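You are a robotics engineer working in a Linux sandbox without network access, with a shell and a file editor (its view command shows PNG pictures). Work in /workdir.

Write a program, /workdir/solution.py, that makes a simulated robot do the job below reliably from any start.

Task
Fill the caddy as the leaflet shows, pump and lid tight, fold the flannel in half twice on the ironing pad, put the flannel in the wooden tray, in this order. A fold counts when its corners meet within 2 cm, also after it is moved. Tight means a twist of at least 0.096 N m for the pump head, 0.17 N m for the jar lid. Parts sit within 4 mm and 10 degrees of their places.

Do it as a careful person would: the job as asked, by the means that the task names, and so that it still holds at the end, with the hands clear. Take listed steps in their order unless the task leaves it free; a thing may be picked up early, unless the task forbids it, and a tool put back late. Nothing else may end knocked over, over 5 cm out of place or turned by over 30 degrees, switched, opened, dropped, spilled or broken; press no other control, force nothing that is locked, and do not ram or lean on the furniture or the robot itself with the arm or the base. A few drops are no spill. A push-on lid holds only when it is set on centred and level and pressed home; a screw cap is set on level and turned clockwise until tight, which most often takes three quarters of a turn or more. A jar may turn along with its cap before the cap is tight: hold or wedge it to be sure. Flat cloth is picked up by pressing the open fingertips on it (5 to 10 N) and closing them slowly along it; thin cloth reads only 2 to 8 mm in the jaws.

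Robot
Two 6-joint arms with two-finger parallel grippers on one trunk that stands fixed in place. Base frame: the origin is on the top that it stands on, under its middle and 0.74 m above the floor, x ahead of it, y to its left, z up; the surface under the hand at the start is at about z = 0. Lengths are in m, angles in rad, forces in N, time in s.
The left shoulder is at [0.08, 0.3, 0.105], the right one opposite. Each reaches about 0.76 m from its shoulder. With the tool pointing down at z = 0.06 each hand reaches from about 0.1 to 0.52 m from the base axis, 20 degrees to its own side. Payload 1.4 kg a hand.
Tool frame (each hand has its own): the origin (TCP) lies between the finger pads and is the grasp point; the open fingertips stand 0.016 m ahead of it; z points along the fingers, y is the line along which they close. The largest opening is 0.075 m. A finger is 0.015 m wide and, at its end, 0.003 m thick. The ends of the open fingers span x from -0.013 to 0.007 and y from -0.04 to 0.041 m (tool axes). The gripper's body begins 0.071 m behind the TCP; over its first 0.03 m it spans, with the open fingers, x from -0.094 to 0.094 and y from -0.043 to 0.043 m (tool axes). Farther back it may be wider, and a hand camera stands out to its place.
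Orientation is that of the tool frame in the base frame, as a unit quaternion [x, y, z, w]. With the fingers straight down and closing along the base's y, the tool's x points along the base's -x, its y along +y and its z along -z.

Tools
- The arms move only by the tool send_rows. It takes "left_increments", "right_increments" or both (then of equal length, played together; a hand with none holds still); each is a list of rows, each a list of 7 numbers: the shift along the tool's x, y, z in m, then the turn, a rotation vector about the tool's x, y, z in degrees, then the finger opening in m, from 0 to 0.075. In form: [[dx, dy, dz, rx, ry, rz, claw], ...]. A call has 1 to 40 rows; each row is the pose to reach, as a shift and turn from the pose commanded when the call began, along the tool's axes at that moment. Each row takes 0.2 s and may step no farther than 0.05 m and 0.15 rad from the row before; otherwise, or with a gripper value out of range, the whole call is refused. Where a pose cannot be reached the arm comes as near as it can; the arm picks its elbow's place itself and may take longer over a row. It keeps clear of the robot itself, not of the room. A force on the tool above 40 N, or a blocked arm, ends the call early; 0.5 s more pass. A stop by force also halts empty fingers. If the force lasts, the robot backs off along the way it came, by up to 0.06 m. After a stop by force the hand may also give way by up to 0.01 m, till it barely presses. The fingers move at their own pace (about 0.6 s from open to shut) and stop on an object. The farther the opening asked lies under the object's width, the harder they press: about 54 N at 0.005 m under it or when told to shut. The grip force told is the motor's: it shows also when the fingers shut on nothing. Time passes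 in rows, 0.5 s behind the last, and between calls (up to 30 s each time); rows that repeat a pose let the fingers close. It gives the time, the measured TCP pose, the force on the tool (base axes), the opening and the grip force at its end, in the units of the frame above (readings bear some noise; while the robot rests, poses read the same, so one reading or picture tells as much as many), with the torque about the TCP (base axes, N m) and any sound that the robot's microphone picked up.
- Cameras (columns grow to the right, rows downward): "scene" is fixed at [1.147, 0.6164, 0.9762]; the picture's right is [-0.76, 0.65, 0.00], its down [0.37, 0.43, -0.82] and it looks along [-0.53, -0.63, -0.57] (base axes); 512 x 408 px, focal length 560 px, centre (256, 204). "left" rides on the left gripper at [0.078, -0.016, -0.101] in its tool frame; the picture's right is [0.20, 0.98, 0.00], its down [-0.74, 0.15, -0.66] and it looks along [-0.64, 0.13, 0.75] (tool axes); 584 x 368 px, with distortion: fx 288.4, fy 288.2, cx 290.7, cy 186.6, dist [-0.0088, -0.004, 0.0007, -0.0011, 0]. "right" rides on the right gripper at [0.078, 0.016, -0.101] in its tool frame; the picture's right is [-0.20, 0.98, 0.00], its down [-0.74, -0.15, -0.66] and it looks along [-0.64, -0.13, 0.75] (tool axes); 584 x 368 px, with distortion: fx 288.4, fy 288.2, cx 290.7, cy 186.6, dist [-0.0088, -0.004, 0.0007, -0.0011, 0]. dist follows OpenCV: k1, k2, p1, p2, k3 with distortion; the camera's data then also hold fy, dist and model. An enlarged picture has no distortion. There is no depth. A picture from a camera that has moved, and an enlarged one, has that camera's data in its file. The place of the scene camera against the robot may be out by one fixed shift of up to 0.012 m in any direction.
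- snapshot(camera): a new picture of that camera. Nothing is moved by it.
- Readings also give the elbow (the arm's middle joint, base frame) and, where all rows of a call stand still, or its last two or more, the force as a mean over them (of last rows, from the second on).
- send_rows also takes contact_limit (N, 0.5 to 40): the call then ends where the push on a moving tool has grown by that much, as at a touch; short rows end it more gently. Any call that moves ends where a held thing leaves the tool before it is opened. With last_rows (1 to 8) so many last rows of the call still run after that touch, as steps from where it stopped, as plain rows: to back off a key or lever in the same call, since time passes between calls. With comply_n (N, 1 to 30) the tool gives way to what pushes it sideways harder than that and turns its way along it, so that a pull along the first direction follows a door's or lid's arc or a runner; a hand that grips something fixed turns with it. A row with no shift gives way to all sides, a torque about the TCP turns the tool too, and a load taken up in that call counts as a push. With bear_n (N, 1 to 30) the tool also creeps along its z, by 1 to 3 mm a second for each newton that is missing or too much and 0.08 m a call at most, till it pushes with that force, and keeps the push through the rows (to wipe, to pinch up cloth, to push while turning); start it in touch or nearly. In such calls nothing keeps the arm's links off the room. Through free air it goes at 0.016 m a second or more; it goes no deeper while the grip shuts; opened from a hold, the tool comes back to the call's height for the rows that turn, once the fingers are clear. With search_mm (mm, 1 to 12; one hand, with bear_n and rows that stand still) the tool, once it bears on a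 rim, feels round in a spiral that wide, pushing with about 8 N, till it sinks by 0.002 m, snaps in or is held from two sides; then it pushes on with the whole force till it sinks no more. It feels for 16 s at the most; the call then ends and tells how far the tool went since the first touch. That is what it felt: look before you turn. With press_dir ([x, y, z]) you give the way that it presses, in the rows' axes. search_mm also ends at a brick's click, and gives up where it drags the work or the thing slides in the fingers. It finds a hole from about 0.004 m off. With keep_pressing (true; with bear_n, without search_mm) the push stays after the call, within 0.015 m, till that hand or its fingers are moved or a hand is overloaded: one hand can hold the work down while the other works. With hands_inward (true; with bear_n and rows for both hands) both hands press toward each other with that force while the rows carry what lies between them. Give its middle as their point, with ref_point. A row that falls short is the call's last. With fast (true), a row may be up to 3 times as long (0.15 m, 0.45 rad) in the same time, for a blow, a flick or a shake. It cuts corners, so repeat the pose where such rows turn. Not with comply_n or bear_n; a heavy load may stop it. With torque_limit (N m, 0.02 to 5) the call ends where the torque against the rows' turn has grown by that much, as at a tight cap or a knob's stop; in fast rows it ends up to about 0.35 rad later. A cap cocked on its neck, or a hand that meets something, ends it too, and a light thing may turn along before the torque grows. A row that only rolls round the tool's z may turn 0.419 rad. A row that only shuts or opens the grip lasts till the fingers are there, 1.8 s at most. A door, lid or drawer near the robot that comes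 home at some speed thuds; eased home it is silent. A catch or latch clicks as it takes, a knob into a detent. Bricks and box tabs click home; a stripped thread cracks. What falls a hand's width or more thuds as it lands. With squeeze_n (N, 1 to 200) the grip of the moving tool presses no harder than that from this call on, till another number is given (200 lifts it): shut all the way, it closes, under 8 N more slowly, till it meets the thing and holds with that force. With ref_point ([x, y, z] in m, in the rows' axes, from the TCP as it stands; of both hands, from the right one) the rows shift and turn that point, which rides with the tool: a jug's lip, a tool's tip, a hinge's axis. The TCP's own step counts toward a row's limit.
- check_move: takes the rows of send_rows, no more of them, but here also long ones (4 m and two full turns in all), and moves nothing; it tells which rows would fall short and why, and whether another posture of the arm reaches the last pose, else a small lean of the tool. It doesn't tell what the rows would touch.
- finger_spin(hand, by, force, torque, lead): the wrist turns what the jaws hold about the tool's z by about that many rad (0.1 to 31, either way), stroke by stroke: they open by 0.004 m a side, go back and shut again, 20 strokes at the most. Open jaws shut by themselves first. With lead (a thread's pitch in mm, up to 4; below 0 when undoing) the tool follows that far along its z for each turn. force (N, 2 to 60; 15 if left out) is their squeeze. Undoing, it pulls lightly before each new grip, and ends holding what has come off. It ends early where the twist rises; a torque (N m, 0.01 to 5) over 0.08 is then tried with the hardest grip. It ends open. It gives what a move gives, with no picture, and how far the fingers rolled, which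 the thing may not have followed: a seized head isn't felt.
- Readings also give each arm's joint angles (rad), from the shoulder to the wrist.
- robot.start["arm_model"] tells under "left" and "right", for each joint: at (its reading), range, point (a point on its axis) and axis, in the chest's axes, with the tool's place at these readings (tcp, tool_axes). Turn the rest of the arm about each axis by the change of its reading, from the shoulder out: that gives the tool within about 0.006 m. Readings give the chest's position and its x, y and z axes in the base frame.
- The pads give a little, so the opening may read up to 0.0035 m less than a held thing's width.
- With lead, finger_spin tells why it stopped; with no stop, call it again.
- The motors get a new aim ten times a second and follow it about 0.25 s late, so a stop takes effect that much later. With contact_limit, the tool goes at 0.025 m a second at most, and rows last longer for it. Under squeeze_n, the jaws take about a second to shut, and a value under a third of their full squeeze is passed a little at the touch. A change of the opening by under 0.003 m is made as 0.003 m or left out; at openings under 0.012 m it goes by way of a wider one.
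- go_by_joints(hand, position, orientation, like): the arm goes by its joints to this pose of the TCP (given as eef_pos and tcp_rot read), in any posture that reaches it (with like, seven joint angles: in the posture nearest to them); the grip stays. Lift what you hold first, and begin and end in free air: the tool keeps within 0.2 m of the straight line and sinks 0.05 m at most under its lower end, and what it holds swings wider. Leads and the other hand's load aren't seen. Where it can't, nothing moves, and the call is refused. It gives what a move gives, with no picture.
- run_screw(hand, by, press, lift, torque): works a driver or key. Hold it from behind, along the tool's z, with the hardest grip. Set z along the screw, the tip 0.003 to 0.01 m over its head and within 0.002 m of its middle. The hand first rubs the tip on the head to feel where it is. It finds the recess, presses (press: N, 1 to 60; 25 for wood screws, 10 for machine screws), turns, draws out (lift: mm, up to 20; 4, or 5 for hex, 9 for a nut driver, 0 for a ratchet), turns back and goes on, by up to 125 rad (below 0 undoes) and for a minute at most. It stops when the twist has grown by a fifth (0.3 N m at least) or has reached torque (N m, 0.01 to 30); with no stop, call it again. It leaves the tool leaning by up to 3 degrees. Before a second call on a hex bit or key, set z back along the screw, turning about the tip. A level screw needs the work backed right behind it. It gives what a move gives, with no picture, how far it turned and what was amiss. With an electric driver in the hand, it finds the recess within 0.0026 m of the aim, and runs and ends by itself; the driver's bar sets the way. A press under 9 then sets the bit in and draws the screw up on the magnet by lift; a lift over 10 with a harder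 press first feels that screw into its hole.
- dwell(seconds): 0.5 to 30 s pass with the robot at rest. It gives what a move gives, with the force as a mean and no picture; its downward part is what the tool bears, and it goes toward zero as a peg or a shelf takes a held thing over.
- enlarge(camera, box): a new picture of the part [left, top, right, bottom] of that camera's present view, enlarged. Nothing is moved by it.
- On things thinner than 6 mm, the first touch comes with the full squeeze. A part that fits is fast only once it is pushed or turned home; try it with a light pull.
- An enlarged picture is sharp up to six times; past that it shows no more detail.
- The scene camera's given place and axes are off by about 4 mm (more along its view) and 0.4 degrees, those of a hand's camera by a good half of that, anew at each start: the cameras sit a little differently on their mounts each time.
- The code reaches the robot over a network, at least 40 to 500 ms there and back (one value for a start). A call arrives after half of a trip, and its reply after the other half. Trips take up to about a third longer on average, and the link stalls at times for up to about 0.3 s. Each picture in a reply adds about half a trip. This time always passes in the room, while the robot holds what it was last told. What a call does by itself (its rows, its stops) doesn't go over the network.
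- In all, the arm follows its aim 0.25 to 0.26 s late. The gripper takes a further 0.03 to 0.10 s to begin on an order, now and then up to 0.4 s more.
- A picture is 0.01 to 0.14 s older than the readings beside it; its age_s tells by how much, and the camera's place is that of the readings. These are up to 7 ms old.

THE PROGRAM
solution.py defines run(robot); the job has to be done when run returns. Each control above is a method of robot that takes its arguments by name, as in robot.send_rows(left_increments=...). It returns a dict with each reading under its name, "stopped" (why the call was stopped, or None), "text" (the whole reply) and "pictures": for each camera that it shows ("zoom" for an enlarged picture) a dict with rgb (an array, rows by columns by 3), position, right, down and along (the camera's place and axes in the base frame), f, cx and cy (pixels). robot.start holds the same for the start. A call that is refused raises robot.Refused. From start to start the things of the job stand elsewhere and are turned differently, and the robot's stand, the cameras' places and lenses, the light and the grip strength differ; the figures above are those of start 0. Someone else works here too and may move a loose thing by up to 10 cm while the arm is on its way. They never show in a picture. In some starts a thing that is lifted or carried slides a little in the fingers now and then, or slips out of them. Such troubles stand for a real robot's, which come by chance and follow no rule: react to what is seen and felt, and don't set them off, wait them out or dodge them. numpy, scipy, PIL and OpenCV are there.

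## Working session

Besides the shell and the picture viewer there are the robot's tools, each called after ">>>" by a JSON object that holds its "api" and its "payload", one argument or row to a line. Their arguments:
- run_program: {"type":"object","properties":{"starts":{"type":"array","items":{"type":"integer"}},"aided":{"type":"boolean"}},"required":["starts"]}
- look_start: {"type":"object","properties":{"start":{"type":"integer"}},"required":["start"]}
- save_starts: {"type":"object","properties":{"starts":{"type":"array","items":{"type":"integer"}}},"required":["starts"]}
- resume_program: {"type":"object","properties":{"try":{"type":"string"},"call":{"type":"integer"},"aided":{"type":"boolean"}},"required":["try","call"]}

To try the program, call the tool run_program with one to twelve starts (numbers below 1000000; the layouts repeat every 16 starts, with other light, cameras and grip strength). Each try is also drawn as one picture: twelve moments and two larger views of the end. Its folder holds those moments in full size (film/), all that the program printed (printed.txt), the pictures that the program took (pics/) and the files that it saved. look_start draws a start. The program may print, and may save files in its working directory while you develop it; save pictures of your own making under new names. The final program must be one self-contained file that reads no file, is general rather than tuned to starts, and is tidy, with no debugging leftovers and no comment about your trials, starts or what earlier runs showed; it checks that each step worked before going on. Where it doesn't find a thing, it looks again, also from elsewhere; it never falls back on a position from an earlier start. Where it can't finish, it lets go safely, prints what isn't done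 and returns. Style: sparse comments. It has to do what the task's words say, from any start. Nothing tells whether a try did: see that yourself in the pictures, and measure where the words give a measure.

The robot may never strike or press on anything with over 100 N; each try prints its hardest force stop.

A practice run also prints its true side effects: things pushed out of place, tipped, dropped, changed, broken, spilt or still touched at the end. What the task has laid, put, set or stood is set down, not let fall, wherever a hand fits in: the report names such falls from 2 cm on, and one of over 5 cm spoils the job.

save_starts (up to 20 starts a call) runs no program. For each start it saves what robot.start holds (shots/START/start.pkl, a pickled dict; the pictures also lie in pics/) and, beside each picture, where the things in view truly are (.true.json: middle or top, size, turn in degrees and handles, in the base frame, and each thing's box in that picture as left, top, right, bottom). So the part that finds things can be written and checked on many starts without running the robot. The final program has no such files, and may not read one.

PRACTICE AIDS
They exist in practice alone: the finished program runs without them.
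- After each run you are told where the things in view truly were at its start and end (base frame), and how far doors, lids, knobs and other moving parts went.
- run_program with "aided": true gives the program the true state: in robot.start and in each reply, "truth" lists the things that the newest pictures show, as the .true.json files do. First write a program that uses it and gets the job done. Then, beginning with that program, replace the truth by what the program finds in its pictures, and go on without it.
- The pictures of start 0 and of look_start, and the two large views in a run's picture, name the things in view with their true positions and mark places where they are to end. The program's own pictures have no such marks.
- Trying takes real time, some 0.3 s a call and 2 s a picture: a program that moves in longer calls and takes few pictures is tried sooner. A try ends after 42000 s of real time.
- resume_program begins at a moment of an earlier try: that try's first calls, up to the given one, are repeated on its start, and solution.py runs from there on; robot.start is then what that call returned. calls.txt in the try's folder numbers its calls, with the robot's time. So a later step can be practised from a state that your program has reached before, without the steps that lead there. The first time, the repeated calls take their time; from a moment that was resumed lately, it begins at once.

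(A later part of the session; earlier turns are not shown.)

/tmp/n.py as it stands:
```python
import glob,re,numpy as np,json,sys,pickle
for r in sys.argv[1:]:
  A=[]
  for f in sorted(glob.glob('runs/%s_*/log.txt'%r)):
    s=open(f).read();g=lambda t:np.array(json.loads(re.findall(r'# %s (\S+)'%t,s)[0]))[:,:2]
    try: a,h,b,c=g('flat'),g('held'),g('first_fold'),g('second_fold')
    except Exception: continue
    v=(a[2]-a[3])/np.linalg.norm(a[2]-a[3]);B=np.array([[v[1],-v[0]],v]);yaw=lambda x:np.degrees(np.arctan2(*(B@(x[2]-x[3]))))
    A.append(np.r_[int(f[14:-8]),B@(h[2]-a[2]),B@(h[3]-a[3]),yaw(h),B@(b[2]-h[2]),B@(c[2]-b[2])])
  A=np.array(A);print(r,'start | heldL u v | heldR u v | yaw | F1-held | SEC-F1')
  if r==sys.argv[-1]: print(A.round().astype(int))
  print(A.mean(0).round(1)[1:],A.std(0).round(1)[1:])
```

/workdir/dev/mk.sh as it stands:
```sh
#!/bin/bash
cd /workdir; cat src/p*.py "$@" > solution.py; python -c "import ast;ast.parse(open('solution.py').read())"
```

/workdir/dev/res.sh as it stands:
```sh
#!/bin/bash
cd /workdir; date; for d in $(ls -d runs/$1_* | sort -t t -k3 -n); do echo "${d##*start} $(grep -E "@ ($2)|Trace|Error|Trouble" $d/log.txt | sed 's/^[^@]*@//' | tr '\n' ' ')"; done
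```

>>> {"api": "run_program", "payload": {
  "starts": [176,184,185,202,205,209,211,178,180,181,182,183],
  "aided": true
}}

```text
start 176: the program did not end by itself; ended at 232 s after 118 calls; force stops 0; side effects: none; picture: runs/051_start176/film.png
truly, at the start (base frame, m): dispenser bottle middle [0.331, -0.718, 0.049], turned 115.0 degrees; hand cream jar middle [0.336, -0.536, 0.021], turned 95.0 degrees; tealight holder middle [0.423, -0.653, 0.017], turned 89.0 degrees; red tealight middle [0.422, -0.572, 0.008], turned 62.0 degrees; amber glass shade middle [0.423, -0.491, 0.028], turned 89.0 degrees; soap dish middle [0.496, -0.669, 0.008], turned -173.0 degrees; slatted soap rest middle [0.335, -0.472, 0.008], turned 90.0 degrees; honey soap middle [0.495, -0.511, 0.011], turned 171.0 degrees; pump head middle [0.351, -0.62, 0.051], turned 95.0 degrees; jar lid middle [0.415, -0.771, 0.007], turned 91.0 degrees; flannel middle [0.324, -0.249, 0.025], its own corners [[0.48, -0.384, 0.026], [0.459, -0.103, 0.027], [0.176, -0.119, 0.025], [0.197, -0.4, 0.025]], 100% lying open; ironing pad top [0.325, -0.25, 0.022], turned 92.0 degrees; wooden tray top [0.231, 0.061, 0.005], turned 82.0 degrees; bamboo caddy middle [0.23, -0.615, 0.009], turned 90.0 degrees; caddy leaflet middle [0.059, -0.654, 0.133], turned 90.0 degrees; pump block middle [0.344, -0.621, 0.027], turned 95.0 degrees
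truly, at the end (base frame, m): dispenser bottle middle [0.331, -0.718, 0.049], turned 115.0 degrees; hand cream jar middle [0.336, -0.536, 0.021], turned 95.0 degrees; tealight holder middle [0.423, -0.653, 0.017], turned 89.0 degrees; red tealight middle [0.422, -0.572, 0.008], turned 62.0 degrees; amber glass shade middle [0.423, -0.491, 0.028], turned 89.0 degrees; soap dish middle [0.496, -0.669, 0.008], turned -173.0 degrees; slatted soap rest middle [0.335, -0.472, 0.008], turned 90.0 degrees; honey soap middle [0.495, -0.511, 0.011], turned 171.0 degrees; pump head middle [0.351, -0.62, 0.051], turned 95.0 degrees; jar lid middle [0.415, -0.771, 0.007], turned 91.0 degrees; flannel middle [0.248, 0.094, 0.022], its own corners [[0.208, 0.174, 0.036], [0.207, 0.165, 0.026], [0.206, 0.164, 0.008], [0.203, 0.165, 0.04]], 26% lying open; ironing pad top [0.325, -0.251, 0.022], turned 92.0 degrees; wooden tray top [0.231, 0.061, 0.005], turned 82.0 degrees; ironing pad middle [0.325, -0.251, 0.011], turned 92.0 degrees; wooden tray middle [0.231, 0.061, 0.015], turned 82.0 degrees; bamboo caddy middle [0.23, -0.615, 0.009], turned 90.0 degrees

start 184: the program did not end by itself; ended at 212 s after 117 calls; force stops 0; side effects: none; picture: runs/051_start184/film.png
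truly, at the start (base frame, m): dispenser bottle middle [0.334, -0.735, 0.049], turned 72.0 degrees; hand cream jar middle [0.324, -0.549, 0.021], turned 89.0 degrees; tealight holder middle [0.42, -0.645, 0.017], turned 90.0 degrees; red tealight middle [0.389, -0.557, 0.008], turned 92.0 degrees; amber glass shade middle [0.503, -0.478, 0.028], turned 102.0 degrees; soap dish middle [0.5, -0.672, 0.008], turned -174.0 degrees; slatted soap rest middle [0.368, -0.467, 0.008], turned 83.0 degrees; honey soap middle [0.499, -0.572, 0.011], turned 177.0 degrees; pump head middle [0.338, -0.639, 0.051], turned 97.0 degrees; jar lid middle [0.447, -0.761, 0.007], turned 76.0 degrees; flannel middle [0.331, -0.259, 0.025], its own corners [[0.482, -0.399, 0.026], [0.472, -0.118, 0.027], [0.188, -0.123, 0.025], [0.198, -0.405, 0.025]], 100% lying open; ironing pad top [0.332, -0.26, 0.022], turned 90.0 degrees; wooden tray top [0.367, 0.056, 0.005], turned 73.0 degrees; bamboo caddy middle [0.23, -0.615, 0.009], turned 90.0 degrees; caddy leaflet middle [0.011, -0.67, 0.133], turned 95.0 degrees; pump block middle [0.332, -0.639, 0.027], turned 97.0 degrees
truly, at the end (base frame, m): dispenser bottle middle [0.334, -0.735, 0.049], turned 72.0 degrees; hand cream jar middle [0.324, -0.549, 0.021], turned 89.0 degrees; tealight holder middle [0.42, -0.645, 0.017], turned 90.0 degrees; red tealight middle [0.389, -0.557, 0.008], turned 92.0 degrees; amber glass shade middle [0.503, -0.478, 0.028], turned 102.0 degrees; soap dish middle [0.5, -0.672, 0.008], turned -174.0 degrees; slatted soap rest middle [0.368, -0.467, 0.008], turned 83.0 degrees; honey soap middle [0.499, -0.572, 0.011], turned 177.0 degrees; pump head middle [0.338, -0.639, 0.051], turned 97.0 degrees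; jar lid middle [0.447, -0.761, 0.007], turned 76.0 degrees; flannel middle [0.382, 0.079, 0.021], its own corners [[0.342, 0.166, 0.019], [0.346, 0.153, 0.013], [0.343, 0.152, 0.008], [0.337, 0.158, 0.024]], 27% lying open; ironing pad top [0.332, -0.26, 0.022], turned 90.0 degrees; wooden tray top [0.367, 0.056, 0.005], turned 73.0 degrees; ironing pad middle [0.332, -0.26, 0.011], turned 90.0 degrees; wooden tray middle [0.367, 0.056, 0.015], turned 73.0 degrees; bamboo caddy middle [0.23, -0.615, 0.009], turned 90.0 degrees

start 185: the program did not end by itself; ended at 179 s after 112 calls; force stops 0; side effects: none; picture: runs/051_start185/film.png
truly, at the start (base frame, m): dispenser bottle middle [0.281, -0.802, 0.049], turned 83.0 degrees; hand cream jar middle [0.271, -0.609, 0.021], turned 88.0 degrees; tealight holder middle [0.365, -0.698, 0.017], turned 89.0 degrees; red tealight middle [0.369, -0.622, 0.008], turned 78.0 degrees; amber glass shade middle [0.383, -0.537, 0.028], turned 81.0 degrees; soap dish middle [0.45, -0.766, 0.008], turned 173.0 degrees; slatted soap rest middle [0.281, -0.537, 0.008], turned 84.0 degrees; honey soap middle [0.441, -0.649, 0.011], turned 157.0 degrees; pump head middle [0.292, -0.682, 0.051], turned 92.0 degrees; jar lid middle [0.369, -0.805, 0.007], turned 70.0 degrees; flannel middle [0.312, -0.304, 0.025], its own corners [[0.474, -0.432, 0.026], [0.442, -0.153, 0.027], [0.159, -0.181, 0.025], [0.191, -0.46, 0.025]], 100% lying open; ironing pad top [0.313, -0.305, 0.022], turned 94.0 degrees; wooden tray top [0.19, 0.039, 0.005], turned 94.0 degrees; bamboo caddy middle [0.18, -0.665, 0.009], turned 90.0 degrees; caddy leaflet middle [-0.083, -0.624, 0.133], turned 91.0 degrees; pump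 block middle [0.285, -0.682, 0.027], turned 92.0 degrees
truly, at the end (base frame, m): dispenser bottle middle [0.281, -0.802, 0.049], turned 83.0 degrees; hand cream jar middle [0.271, -0.609, 0.021], turned 88.0 degrees; tealight holder middle [0.365, -0.698, 0.017], turned 89.0 degrees; red tealight middle [0.369, -0.622, 0.008], turned 78.0 degrees; amber glass shade middle [0.383, -0.537, 0.028], turned 81.0 degrees; soap dish middle [0.45, -0.766, 0.008], turned 173.0 degrees; slatted soap rest middle [0.281, -0.537, 0.008], turned 84.0 degrees; honey soap middle [0.441, -0.649, 0.011], turned 157.0 degrees; pump head middle [0.292, -0.682, 0.051], turned 92.0 degrees; jar lid middle [0.369, -0.805, 0.007], turned 70.0 degrees; flannel middle [0.187, 0.069, 0.02], its own corners [[0.117, 0.124, 0.02], [0.122, 0.13, 0.018], [0.115, 0.126, 0.008], [0.115, 0.114, 0.028]], 27% lying open; ironing pad top [0.313, -0.305, 0.022], turned 94.0 degrees; wooden tray top [0.189, 0.045, 0.005], turned 94.0 degrees; ironing pad middle [0.313, -0.305, 0.011], turned 94.0 degrees; wooden tray middle [0.189, 0.045, 0.015], turned 94.0 degrees; bamboo caddy middle [0.18, -0.665, 0.009], turned 90.0 degrees

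start 202: the program did not end by itself; ended at 182 s after 127 calls; force stops 0; side effects: none; picture: runs/051_start202/film.png
truly, at the start (base frame, m): dispenser bottle middle [0.279, -0.804, 0.049], turned 103.0 degrees; hand cream jar middle [0.3, -0.628, 0.021], turned 100.0 degrees; tealight holder middle [0.37, -0.695, 0.017], turned 90.0 degrees; red tealight middle [0.432, -0.601, 0.008], turned 97.0 degrees; amber glass shade middle [0.373, -0.519, 0.028], turned 116.0 degrees; soap dish middle [0.449, -0.786, 0.008], turned -176.0 degrees; slatted soap rest middle [0.285, -0.504, 0.008], turned 93.0 degrees; honey soap middle [0.456, -0.527, 0.011], turned -179.0 degrees; pump head middle [0.29, -0.717, 0.051], turned 106.0 degrees; jar lid middle [0.376, -0.803, 0.007], turned 87.0 degrees; flannel middle [0.322, -0.287, 0.025], its own corners [[0.473, -0.428, 0.026], [0.463, -0.147, 0.027], [0.179, -0.151, 0.025], [0.189, -0.433, 0.025]], 100% lying open; ironing pad top [0.323, -0.288, 0.022], turned 90.0 degrees; wooden tray top [0.339, 0.036, 0.005], turned 94.0 degrees; bamboo caddy middle [0.18, -0.665, 0.009], turned 90.0 degrees; caddy leaflet middle [-0.031, -0.724, 0.133], turned 90.0 degrees; pump block middle [0.284, -0.718, 0.027], turned 106.0 degrees
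truly, at the end (base frame, m): dispenser bottle middle [0.279, -0.804, 0.049], turned 103.0 degrees; hand cream jar middle [0.3, -0.628, 0.021], turned 100.0 degrees; tealight holder middle [0.37, -0.695, 0.017], turned 90.0 degrees; red tealight middle [0.432, -0.601, 0.008], turned 97.0 degrees; amber glass shade middle [0.373, -0.519, 0.028], turned 116.0 degrees; soap dish middle [0.449, -0.786, 0.008], turned -176.0 degrees; slatted soap rest middle [0.285, -0.504, 0.008], turned 93.0 degrees; honey soap middle [0.456, -0.527, 0.011], turned -179.0 degrees; pump head middle [0.29, -0.717, 0.051], turned 106.0 degrees; jar lid middle [0.376, -0.803, 0.007], turned 87.0 degrees; flannel middle [0.352, 0.069, 0.018], its own corners [[0.274, 0.124, 0.022], [0.285, 0.132, 0.018], [0.275, 0.122, 0.008], [0.287, 0.122, 0.033]], 27% lying open; ironing pad top [0.323, -0.289, 0.022], turned 90.0 degrees; wooden tray top [0.339, 0.037, 0.005], turned 94.0 degrees; ironing pad middle [0.323, -0.289, 0.011], turned 90.0 degrees; wooden tray middle [0.339, 0.037, 0.015], turned 94.0 degrees; bamboo caddy middle [0.18, -0.665, 0.009], turned 90.0 degrees

start 205: the program did not end by itself; ended at 190 s after 117 calls; force stops 0; side effects: none; picture: runs/051_start205/film.png
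truly, at the start (base frame, m): dispenser bottle middle [0.327, -0.731, 0.049], turned 75.0 degrees; hand cream jar middle [0.342, -0.544, 0.021], turned 77.0 degrees; tealight holder middle [0.42, -0.644, 0.017], turned 90.0 degrees; red tealight middle [0.459, -0.579, 0.008], turned 81.0 degrees; amber glass shade middle [0.416, -0.506, 0.028], turned 93.0 degrees; soap dish middle [0.513, -0.672, 0.008], turned 180.0 degrees; slatted soap rest middle [0.335, -0.472, 0.008], turned 90.0 degrees; honey soap middle [0.494, -0.478, 0.011], turned 160.0 degrees; pump head middle [0.348, -0.644, 0.051], turned 77.0 degrees; jar lid middle [0.429, -0.731, 0.007], turned 112.0 degrees; flannel middle [0.327, -0.246, 0.025], its own corners [[0.476, -0.388, 0.026], [0.469, -0.107, 0.027], [0.186, -0.109, 0.025], [0.193, -0.39, 0.025]], 100% lying open; ironing pad top [0.328, -0.247, 0.022], turned 89.0 degrees; wooden tray top [0.328, 0.091, 0.005], turned 60.0 degrees; bamboo caddy middle [0.23, -0.615, 0.009], turned 90.0 degrees; caddy leaflet middle [0.05, -0.693, 0.133], turned 94.0 degrees; pump block middle [0.342, -0.643, 0.027], turned 77.0 degrees
truly, at the end (base frame, m): dispenser bottle middle [0.327, -0.731, 0.049], turned 75.0 degrees; hand cream jar middle [0.342, -0.544, 0.021], turned 77.0 degrees; tealight holder middle [0.42, -0.644, 0.017], turned 90.0 degrees; red tealight middle [0.459, -0.579, 0.008], turned 81.0 degrees; amber glass shade middle [0.416, -0.506, 0.028], turned 93.0 degrees; soap dish middle [0.513, -0.672, 0.008], turned 180.0 degrees; slatted soap rest middle [0.335, -0.472, 0.008], turned 90.0 degrees; honey soap middle [0.494, -0.478, 0.011], turned 160.0 degrees; pump head middle [0.348, -0.644, 0.051], turned 77.0 degrees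; jar lid middle [0.429, -0.731, 0.007], turned 112.0 degrees; flannel middle [0.353, 0.109, 0.019], its own corners [[0.335, 0.201, 0.021], [0.338, 0.199, 0.016], [0.33, 0.198, 0.008], [0.333, 0.189, 0.033]], 27% lying open; ironing pad top [0.328, -0.249, 0.022], turned 89.0 degrees; wooden tray top [0.328, 0.091, 0.005], turned 60.0 degrees; ironing pad middle [0.328, -0.249, 0.011], turned 89.0 degrees; wooden tray middle [0.328, 0.091, 0.015], turned 60.0 degrees; bamboo caddy middle [0.23, -0.615, 0.009], turned 90.0 degrees

start 209: the program did not end by itself; ended at 199 s after 124 calls; force stops 0; side effects: none; picture: runs/051_start209/film.png
truly, at the start (base frame, m): dispenser bottle middle [0.283, -0.778, 0.049], turned 113.0 degrees; hand cream jar middle [0.275, -0.604, 0.021], turned 82.0 degrees; tealight holder middle [0.37, -0.695, 0.017], turned 90.0 degrees; red tealight middle [0.434, -0.636, 0.008], turned 73.0 degrees; amber glass shade middle [0.367, -0.556, 0.028], turned 75.0 degrees; soap dish middle [0.455, -0.785, 0.008], turned 179.0 degrees; slatted soap rest middle [0.285, -0.522, 0.008], turned 90.0 degrees; honey soap middle [0.448, -0.557, 0.011], turned -158.0 degrees; pump head middle [0.301, -0.697, 0.051], turned 98.0 degrees; jar lid middle [0.382, -0.774, 0.007], turned 91.0 degrees; flannel middle [0.297, -0.3, 0.025], its own corners [[0.462, -0.425, 0.026], [0.424, -0.146, 0.027], [0.142, -0.18, 0.025], [0.181, -0.459, 0.025]], 100% lying open; ironing pad top [0.299, -0.301, 0.022], turned 95.0 degrees; wooden tray top [0.23, 0.028, 0.005], turned 89.0 degrees; bamboo caddy middle [0.18, -0.665, 0.009], turned 90.0 degrees; caddy leaflet middle [-0.06, -0.607, 0.133], turned 81.0 degrees; pump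 block middle [0.295, -0.698, 0.027], turned 98.0 degrees
truly, at the end (base frame, m): dispenser bottle middle [0.283, -0.778, 0.049], turned 113.0 degrees; hand cream jar middle [0.275, -0.604, 0.021], turned 82.0 degrees; tealight holder middle [0.37, -0.695, 0.017], turned 90.0 degrees; red tealight middle [0.434, -0.636, 0.008], turned 73.0 degrees; amber glass shade middle [0.367, -0.556, 0.028], turned 75.0 degrees; soap dish middle [0.455, -0.785, 0.008], turned 179.0 degrees; slatted soap rest middle [0.285, -0.522, 0.008], turned 90.0 degrees; honey soap middle [0.448, -0.557, 0.011], turned -158.0 degrees; pump head middle [0.301, -0.697, 0.051], turned 98.0 degrees; jar lid middle [0.382, -0.774, 0.007], turned 91.0 degrees; flannel middle [0.241, 0.06, 0.019], its own corners [[0.176, 0.128, 0.021], [0.182, 0.128, 0.016], [0.176, 0.125, 0.008], [0.183, 0.118, 0.032]], 26% lying open; ironing pad top [0.299, -0.301, 0.022], turned 95.0 degrees; wooden tray top [0.23, 0.028, 0.005], turned 89.0 degrees; ironing pad middle [0.299, -0.301, 0.011], turned 95.0 degrees; wooden tray middle [0.23, 0.028, 0.015], turned 89.0 degrees; bamboo caddy middle [0.18, -0.665, 0.009], turned 90.0 degrees

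start 211: the program did not end by itself; ended at 184 s after 122 calls; force stops 0; side effects: none; picture: runs/051_start211/film.png
truly, at the start (base frame, m): dispenser bottle middle [0.351, -0.719, 0.049], turned 86.0 degrees; hand cream jar middle [0.326, -0.539, 0.021], turned 94.0 degrees; tealight holder middle [0.42, -0.645, 0.017], turned 90.0 degrees; red tealight middle [0.42, -0.585, 0.008], turned 90.0 degrees; amber glass shade middle [0.429, -0.517, 0.028], turned 86.0 degrees; soap dish middle [0.497, -0.669, 0.008], turned 178.0 degrees; slatted soap rest middle [0.345, -0.467, 0.008], turned 88.0 degrees; honey soap middle [0.505, -0.552, 0.011], turned 168.0 degrees; pump head middle [0.342, -0.618, 0.051], turned 81.0 degrees; jar lid middle [0.448, -0.753, 0.007], turned 89.0 degrees; flannel middle [0.293, -0.262, 0.025], its own corners [[0.444, -0.402, 0.026], [0.434, -0.121, 0.027], [0.15, -0.127, 0.025], [0.16, -0.408, 0.025]], 100% lying open; ironing pad top [0.294, -0.263, 0.022], turned 90.0 degrees; wooden tray top [0.255, 0.064, 0.005], turned 81.0 degrees; bamboo caddy middle [0.23, -0.615, 0.009], turned 90.0 degrees; pump block middle [0.336, -0.617, 0.027], turned 81.0 degrees; caddy leaflet middle [-0.015, -0.64, 0.133], turned 81.0 degrees
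truly, at the end (base frame, m): dispenser bottle middle [0.351, -0.719, 0.049], turned 86.0 degrees; hand cream jar middle [0.326, -0.539, 0.021], turned 94.0 degrees; tealight holder middle [0.42, -0.645, 0.017], turned 90.0 degrees; red tealight middle [0.42, -0.585, 0.008], turned 90.0 degrees; amber glass shade middle [0.429, -0.517, 0.028], turned 86.0 degrees; soap dish middle [0.497, -0.669, 0.008], turned 178.0 degrees; slatted soap rest middle [0.345, -0.467, 0.008], turned 88.0 degrees; honey soap middle [0.505, -0.552, 0.011], turned 168.0 degrees; pump head middle [0.342, -0.618, 0.051], turned 81.0 degrees; jar lid middle [0.448, -0.753, 0.007], turned 89.0 degrees; flannel middle [0.267, 0.095, 0.019], its own corners [[0.217, 0.171, 0.023], [0.215, 0.172, 0.018], [0.21, 0.166, 0.008], [0.219, 0.163, 0.032]], 27% lying open; ironing pad top [0.294, -0.263, 0.022], turned 90.0 degrees; wooden tray top [0.255, 0.065, 0.005], turned 81.0 degrees; ironing pad middle [0.294, -0.263, 0.011], turned 90.0 degrees; wooden tray middle [0.255, 0.065, 0.015], turned 81.0 degrees; bamboo caddy middle [0.23, -0.615, 0.009], turned 90.0 degrees

start 178: the program did not end by itself; ended at 175 s after 124 calls; force stops 0; side effects: none; picture: runs/051_start178/film.png
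truly, at the start (base frame, m): dispenser bottle middle [0.325, -0.729, 0.049], turned 102.0 degrees; hand cream jar middle [0.349, -0.558, 0.021], turned 85.0 degrees; tealight holder middle [0.42, -0.645, 0.017], turned 90.0 degrees; red tealight middle [0.42, -0.585, 0.008], turned 90.0 degrees; amber glass shade middle [0.433, -0.519, 0.028], turned 72.0 degrees; soap dish middle [0.504, -0.678, 0.008], turned 171.0 degrees; slatted soap rest middle [0.344, -0.487, 0.008], turned 85.0 degrees; honey soap middle [0.51, -0.549, 0.011], turned -178.0 degrees; pump head middle [0.345, -0.637, 0.051], turned 105.0 degrees; jar lid middle [0.416, -0.758, 0.007], turned 69.0 degrees; flannel middle [0.319, -0.263, 0.025], its own corners [[0.473, -0.4, 0.026], [0.458, -0.119, 0.027], [0.174, -0.13, 0.025], [0.19, -0.411, 0.025]], 100% lying open; ironing pad top [0.321, -0.264, 0.022], turned 91.0 degrees; wooden tray top [0.23, 0.053, 0.005], turned 79.0 degrees; bamboo caddy middle [0.23, -0.615, 0.009], turned 90.0 degrees; pump block middle [0.339, -0.638, 0.027], turned 105.0 degrees; caddy leaflet middle [-0.012, -0.643, 0.133], turned 91.0 degrees
truly, at the end (base frame, m): dispenser bottle middle [0.325, -0.729, 0.049], turned 102.0 degrees; hand cream jar middle [0.349, -0.558, 0.021], turned 85.0 degrees; tealight holder middle [0.42, -0.645, 0.017], turned 90.0 degrees; red tealight middle [0.42, -0.585, 0.008], turned 90.0 degrees; amber glass shade middle [0.433, -0.519, 0.028], turned 72.0 degrees; soap dish middle [0.504, -0.678, 0.008], turned 171.0 degrees; slatted soap rest middle [0.344, -0.487, 0.008], turned 85.0 degrees; honey soap middle [0.51, -0.549, 0.011], turned -178.0 degrees; pump head middle [0.345, -0.637, 0.051], turned 105.0 degrees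; jar lid middle [0.416, -0.758, 0.007], turned 69.0 degrees; flannel middle [0.249, 0.081, 0.02], its own corners [[0.207, 0.158, 0.023], [0.204, 0.16, 0.018], [0.2, 0.155, 0.008], [0.212, 0.156, 0.031]], 27% lying open; ironing pad top [0.321, -0.265, 0.022], turned 91.0 degrees; wooden tray top [0.23, 0.053, 0.005], turned 79.0 degrees; ironing pad middle [0.321, -0.265, 0.011], turned 91.0 degrees; wooden tray middle [0.23, 0.053, 0.015], turned 79.0 degrees; bamboo caddy middle [0.23, -0.615, 0.009], turned 90.0 degrees

start 180: the program did not end by itself; ended at 240 s after 124 calls; force stops 0; side effects: none; picture: runs/051_start180/film.png
truly, at the start (base frame, m): dispenser bottle middle [0.33, -0.739, 0.049], turned 98.0 degrees; hand cream jar middle [0.321, -0.55, 0.021], turned 84.0 degrees; tealight holder middle [0.414, -0.646, 0.017], turned 94.0 degrees; red tealight middle [0.411, -0.562, 0.008], turned 96.0 degrees; amber glass shade middle [0.42, -0.48, 0.028], turned 79.0 degrees; soap dish middle [0.501, -0.695, 0.008], turned 161.0 degrees; slatted soap rest middle [0.335, -0.472, 0.008], turned 90.0 degrees; honey soap middle [0.505, -0.492, 0.011], turned -162.0 degrees; pump head middle [0.339, -0.631, 0.051], turned 87.0 degrees; jar lid middle [0.413, -0.769, 0.007], turned 82.0 degrees; flannel middle [0.31, -0.254, 0.025], its own corners [[0.457, -0.399, 0.026], [0.455, -0.118, 0.027], [0.172, -0.114, 0.025], [0.173, -0.396, 0.025]], 100% lying open; ironing pad top [0.311, -0.255, 0.022], turned 88.0 degrees; wooden tray top [0.363, 0.072, 0.005], turned 78.0 degrees; bamboo caddy middle [0.23, -0.615, 0.009], turned 90.0 degrees; caddy leaflet middle [0.022, -0.671, 0.133], turned 99.0 degrees; pump block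 middle [0.333, -0.63, 0.027], turned 87.0 degrees
truly, at the end (base frame, m): dispenser bottle middle [0.33, -0.739, 0.049], turned 98.0 degrees; hand cream jar middle [0.321, -0.55, 0.021], turned 84.0 degrees; tealight holder middle [0.414, -0.646, 0.017], turned 94.0 degrees; red tealight middle [0.411, -0.562, 0.008], turned 96.0 degrees; amber glass shade middle [0.42, -0.48, 0.028], turned 79.0 degrees; soap dish middle [0.501, -0.695, 0.008], turned 161.0 degrees; slatted soap rest middle [0.335, -0.472, 0.008], turned 90.0 degrees; honey soap middle [0.505, -0.492, 0.011], turned -162.0 degrees; pump head middle [0.339, -0.631, 0.051], turned 87.0 degrees; jar lid middle [0.413, -0.769, 0.007], turned 82.0 degrees; flannel middle [0.379, 0.099, 0.019], its own corners [[0.342, 0.177, 0.023], [0.33, 0.18, 0.015], [0.325, 0.175, 0.008], [0.339, 0.171, 0.031]], 28% lying open; ironing pad top [0.311, -0.255, 0.022], turned 88.0 degrees; wooden tray top [0.363, 0.072, 0.005], turned 78.0 degrees; ironing pad middle [0.311, -0.255, 0.011], turned 88.0 degrees; wooden tray middle [0.363, 0.072, 0.015], turned 78.0 degrees; bamboo caddy middle [0.23, -0.615, 0.009], turned 90.0 degrees

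start 181: the program did not end by itself; ended at 184 s after 116 calls; force stops 0; side effects: none; picture: runs/051_start181/film.png
truly, at the start (base frame, m): dispenser bottle middle [0.344, -0.704, 0.049], turned 110.0 degrees; hand cream jar middle [0.33, -0.542, 0.021], turned 86.0 degrees; tealight holder middle [0.422, -0.648, 0.017], turned 89.0 degrees; red tealight middle [0.437, -0.567, 0.008], turned 52.0 degrees; amber glass shade middle [0.429, -0.47, 0.028], turned 73.0 degrees; soap dish middle [0.502, -0.695, 0.008], turned -170.0 degrees; slatted soap rest middle [0.338, -0.457, 0.008], turned 84.0 degrees; honey soap middle [0.513, -0.497, 0.011], turned 167.0 degrees; pump head middle [0.348, -0.619, 0.051], turned 93.0 degrees; jar lid middle [0.423, -0.746, 0.007], turned 97.0 degrees; flannel middle [0.309, -0.246, 0.025], its own corners [[0.465, -0.381, 0.026], [0.446, -0.101, 0.027], [0.162, -0.115, 0.025], [0.181, -0.396, 0.025]], 100% lying open; ironing pad top [0.31, -0.247, 0.022], turned 91.0 degrees; wooden tray top [0.295, 0.084, 0.005], turned 77.0 degrees; bamboo caddy middle [0.23, -0.615, 0.009], turned 90.0 degrees; pump block middle [0.342, -0.619, 0.027], turned 93.0 degrees; caddy leaflet middle [0.002, -0.656, 0.133], turned 100.0 degrees
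truly, at the end (base frame, m): dispenser bottle middle [0.344, -0.704, 0.049], turned 110.0 degrees; hand cream jar middle [0.33, -0.542, 0.021], turned 86.0 degrees; tealight holder middle [0.422, -0.648, 0.017], turned 89.0 degrees; red tealight middle [0.437, -0.567, 0.008], turned 52.0 degrees; amber glass shade middle [0.429, -0.47, 0.028], turned 73.0 degrees; soap dish middle [0.502, -0.695, 0.008], turned -170.0 degrees; slatted soap rest middle [0.338, -0.457, 0.008], turned 84.0 degrees; honey soap middle [0.513, -0.497, 0.011], turned 167.0 degrees; pump head middle [0.348, -0.619, 0.051], turned 93.0 degrees; jar lid middle [0.423, -0.746, 0.007], turned 97.0 degrees; flannel middle [0.31, 0.113, 0.019], its own corners [[0.272, 0.191, 0.023], [0.265, 0.192, 0.015], [0.261, 0.189, 0.008], [0.269, 0.183, 0.031]], 27% lying open; ironing pad top [0.31, -0.247, 0.022], turned 92.0 degrees; wooden tray top [0.295, 0.084, 0.005], turned 77.0 degrees; ironing pad middle [0.31, -0.247, 0.011], turned 92.0 degrees; wooden tray middle [0.295, 0.084, 0.015], turned 77.0 degrees; bamboo caddy middle [0.23, -0.615, 0.009], turned 90.0 degrees

start 182: the program did not end by itself; ended at 176 s after 124 calls; force stops 0; side effects: none; picture: runs/051_start182/film.png
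truly, at the start (base frame, m): dispenser bottle middle [0.325, -0.703, 0.049], turned 98.0 degrees; hand cream jar middle [0.335, -0.545, 0.021], turned 90.0 degrees; tealight holder middle [0.416, -0.648, 0.017], turned 94.0 degrees; red tealight middle [0.46, -0.57, 0.008], turned 87.0 degrees; amber glass shade middle [0.431, -0.503, 0.028], turned 94.0 degrees; soap dish middle [0.505, -0.705, 0.008], turned -176.0 degrees; slatted soap rest middle [0.351, -0.48, 0.008], turned 89.0 degrees; honey soap middle [0.505, -0.487, 0.011], turned -163.0 degrees; pump head middle [0.327, -0.621, 0.051], turned 89.0 degrees; jar lid middle [0.415, -0.758, 0.007], turned 102.0 degrees; flannel middle [0.305, -0.259, 0.025], its own corners [[0.457, -0.4, 0.026], [0.447, -0.119, 0.027], [0.163, -0.124, 0.025], [0.173, -0.405, 0.025]], 100% lying open; ironing pad top [0.307, -0.261, 0.022], turned 90.0 degrees; wooden tray top [0.304, 0.09, 0.005], turned 118.0 degrees; bamboo caddy middle [0.23, -0.615, 0.009], turned 90.0 degrees; caddy leaflet middle [0.065, -0.688, 0.133], turned 89.0 degrees; pump block middle [0.321, -0.621, 0.027], turned 89.0 degrees
truly, at the end (base frame, m): dispenser bottle middle [0.325, -0.703, 0.049], turned 98.0 degrees; hand cream jar middle [0.335, -0.545, 0.021], turned 90.0 degrees; tealight holder middle [0.416, -0.648, 0.017], turned 94.0 degrees; red tealight middle [0.46, -0.57, 0.008], turned 87.0 degrees; amber glass shade middle [0.431, -0.503, 0.028], turned 94.0 degrees; soap dish middle [0.505, -0.705, 0.008], turned -176.0 degrees; slatted soap rest middle [0.351, -0.48, 0.008], turned 89.0 degrees; honey soap middle [0.505, -0.487, 0.011], turned -163.0 degrees; pump head middle [0.327, -0.621, 0.051], turned 89.0 degrees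; jar lid middle [0.415, -0.758, 0.007], turned 102.0 degrees; flannel middle [0.306, 0.128, 0.019], its own corners [[0.222, 0.158, 0.025], [0.222, 0.162, 0.021], [0.218, 0.161, 0.008], [0.229, 0.152, 0.031]], 27% lying open; ironing pad top [0.306, -0.262, 0.022], turned 90.0 degrees; wooden tray top [0.302, 0.093, 0.005], turned 118.0 degrees; ironing pad middle [0.306, -0.262, 0.011], turned 90.0 degrees; wooden tray middle [0.302, 0.093, 0.015], turned 118.0 degrees; bamboo caddy middle [0.23, -0.615, 0.009], turned 90.0 degrees

start 183: the program did not end by itself; ended at 171 s after 117 calls; force stops 0; side effects: none; picture: runs/051_start183/film.png
truly, at the start (base frame, m): dispenser bottle middle [0.333, -0.716, 0.049], turned 86.0 degrees; hand cream jar middle [0.352, -0.552, 0.021], turned 91.0 degrees; tealight holder middle [0.409, -0.647, 0.017], turned 85.0 degrees; red tealight middle [0.414, -0.581, 0.008], turned 95.0 degrees; amber glass shade middle [0.431, -0.51, 0.028], turned 100.0 degrees; soap dish middle [0.496, -0.726, 0.008], turned 179.0 degrees; slatted soap rest middle [0.351, -0.488, 0.008], turned 92.0 degrees; honey soap middle [0.514, -0.53, 0.011], turned 173.0 degrees; pump head middle [0.327, -0.627, 0.051], turned 90.0 degrees; jar lid middle [0.41, -0.717, 0.007], turned 90.0 degrees; flannel middle [0.294, -0.261, 0.025], its own corners [[0.449, -0.398, 0.026], [0.432, -0.117, 0.027], [0.149, -0.129, 0.025], [0.165, -0.41, 0.025]], 100% lying open; ironing pad top [0.295, -0.262, 0.022], turned 91.0 degrees; wooden tray top [0.348, 0.072, 0.005], turned 123.0 degrees; bamboo caddy middle [0.23, -0.615, 0.009], turned 90.0 degrees; pump block middle [0.321, -0.627, 0.027], turned 90.0 degrees;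 caddy leaflet middle [0.011, -0.652, 0.133], turned 90.0 degrees
truly, at the end (base frame, m): dispenser bottle middle [0.333, -0.716, 0.049], turned 86.0 degrees; hand cream jar middle [0.352, -0.552, 0.021], turned 91.0 degrees; tealight holder middle [0.409, -0.647, 0.017], turned 85.0 degrees; red tealight middle [0.414, -0.581, 0.008], turned 95.0 degrees; amber glass shade middle [0.431, -0.51, 0.028], turned 100.0 degrees; soap dish middle [0.496, -0.726, 0.008], turned 179.0 degrees; slatted soap rest middle [0.351, -0.488, 0.008], turned 92.0 degrees; honey soap middle [0.514, -0.53, 0.011], turned 173.0 degrees; pump head middle [0.327, -0.627, 0.051], turned 90.0 degrees; jar lid middle [0.41, -0.717, 0.007], turned 90.0 degrees; flannel middle [0.337, 0.105, 0.02], its own corners [[0.251, 0.129, 0.021], [0.252, 0.13, 0.015], [0.25, 0.126, 0.008], [0.251, 0.125, 0.029]], 26% lying open; ironing pad top [0.295, -0.264, 0.022], turned 91.0 degrees; wooden tray top [0.347, 0.073, 0.005], turned 123.0 degrees; ironing pad middle [0.295, -0.264, 0.011], turned 91.0 degrees; wooden tray middle [0.347, 0.073, 0.015], turned 123.0 degrees; bamboo caddy middle [0.23, -0.615, 0.009], turned 90.0 degrees
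```

```bash
cd /workdir; dev/mk.sh; cat /tmp/k.py; python /tmp/k.py 051 2>&1 | head -40; python /tmp/n.py 050 051; dev/res.sh 051 '@ (F1|SEC|OV|PU|SH|SQU|!!)|!!'
```

```text
import numpy as np,re,glob,json
D={200:([[359,161],[364,160],[358,161],[358,149]],(367,56),73),201:([[138,136],[136,136],[129,134],[134,124]],(189,41),94),202:([[272,125],[269,105],[264,96],[275,117]],(339,41),93),
203:([[236,192],[223,194],[229,189],[239,186]],(266,85),79),204:([[120,98],[129,99],[119,96],[125,86]],(225,47),119),205:([[335,201],[338,199],[326,195],[342,195]],(328,91),60),
206:([[255,214],[261,212],[255,210],[260,204]],(280,100),70),207:([[125,92],[130,94],[123,91],[124,87]],(210,20),111),208:([[206,166],[208,166],[206,165],[204,156]],(232,62),82),
209:([[180,141],[181,131],[180,130],[175,127]],(229,43),88),210:([[209,158],[213,158],[204,155],[216,156]],(230,53),79),211:([[202,169],[226,167],[203,168],[201,162]],(255,64),81)}
A=[]
for k,(c,m,y) in D.items():
    y=np.radians(y);B=np.array([[np.sin(y),-np.cos(y)],[np.cos(y),np.sin(y)]]);P=(np.array(c)-m)@B.T;P=P[[2,1,0,3]]
    A.append((P[1:]-P[0]).ravel());print(k,P[0].round(),A[-1].round(),round(np.linalg.norm(P[:,None]-P,axis=-1).max()))
A=np.array(A);print(A.mean(0).round(1),A.std(0).round(1))
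for r in('045','047'):
  for t in('SEC','TO_','SQU'):
    S=[json.loads(m[1]) for f in glob.glob('runs/%s_*/log.txt'%r) for m in [re.search(r'@ %s (\S+) \*\*(\d+)'%t,open(f).read())] if m and int(m[2])<35]
    if S: S=np.array(S)*[1,-1];S=(S[:,1:]-S[:,:1]).reshape(len(S),-1);print(r,t,S.mean(0).round(1),S.std(0).round(1))
200 [-39.  98.] [  6.   1.   1.   0.   4. -11.] 13
201 [-53.  97.] [  7.   2.   9.   1.   4. -10.] 13
202 [-72.  59.] [ 5.  9. 10. 29. 12. 20.] 30
203 [-56.  95.] [-7.  4.  6.  4. 10. -1.] 18
204 [-69.  94.] [ 10.  -2.   2.   1.   0. -12.] 14
205 [-54.  89.] [ 8.  9.  5. 10. 14.  8.] 16
206 [-61.  95.] [ 5.  4. -1.  4.  7. -4.] 11
207 [-56.  97.] [ 8.  0.  2.  0. -0. -4.] 9
208 [-40.  98.] [ 2.  1. -0.  1. -1. -9.] 11
209 [-52.  85.] [ 1.  1. -0. 11. -5. -3.] 15
210 [-45.  95.] [ 8.  5.  4.  4. 12.  3.] 12
211 [-68.  95.] [23.  3. -1.  1. -1. -6.] 25
[ 6.4  3.   3.   5.5  4.6 -2.5] [6.6 3.3 3.6 7.7 5.9 8.9]
045 SEC [4.6 3.1 1.1 7.4 9.3 0. ] [ 5.   3.   5.1  8.3  6.2 10.3]
045 TO_ [ 2.5  8.1 -0.4  9.3  5.1 -1.9] [5.3 2.3 5.  7.6 6.4 9.2]
045 SQU [ 3.2  5.5  0.2  5.8  5.3 -0.9] [5.1 3.1 4.8 5.3 6.8 7.1]
047 SEC [ 8.9 -0.3  2.1  1.5  4.3 -9. ] [2.5 1.5 3.6 5.8 3.1 4. ]
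050 start | heldL u v | heldR u v | yaw | F1-held | SEC-F1
[ 59.9  14.4  62.1  17.   -0.4  -0.1   0.3  -2.5 -14.9] [10.4  3.   8.4  2.8  0.7  0.6  0.8  3.   3.5]
051 start | heldL u v | heldR u v | yaw | F1-held | SEC-F1
[[176  73  38  77  39  -1   0   0   0  -2]
 [178  72  36  76  39  -1  -1   1   2  -8]
 [180  72  35  80  39  -2  -1   0   0  -3]
 [181  75  39  75  42   0  -1   0   0  -3]
 [182  72  38  76  40  -1   0   0   0  -4]
 [183  72  36  77  39  -1   0   0  -1   0]
 [184  76  40  78  43   0   1   1   0  -8]
 [185  76  38  79  40  -1  -1   0   0   0]
 [202  74  35  76  38   0  -1   0  -3  -8]
 [205  74  35  74  38   0   0   0  -1   0]
 [209  73  34  79  37  -1  -2   0   0  -4]
 [211  72  35  76  38  -1   0   0  -1  -3]]
[73.6 36.7 77.1 39.5 -0.7 -0.5  0.2 -0.4 -3.6] [1.4 1.8 1.7 1.7 0.5 0.8 0.4 1.1 2.9]
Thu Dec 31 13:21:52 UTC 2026
176 
178 
180 
181 
182 
183 
184 
185 
202 
205 
209 
211 
```

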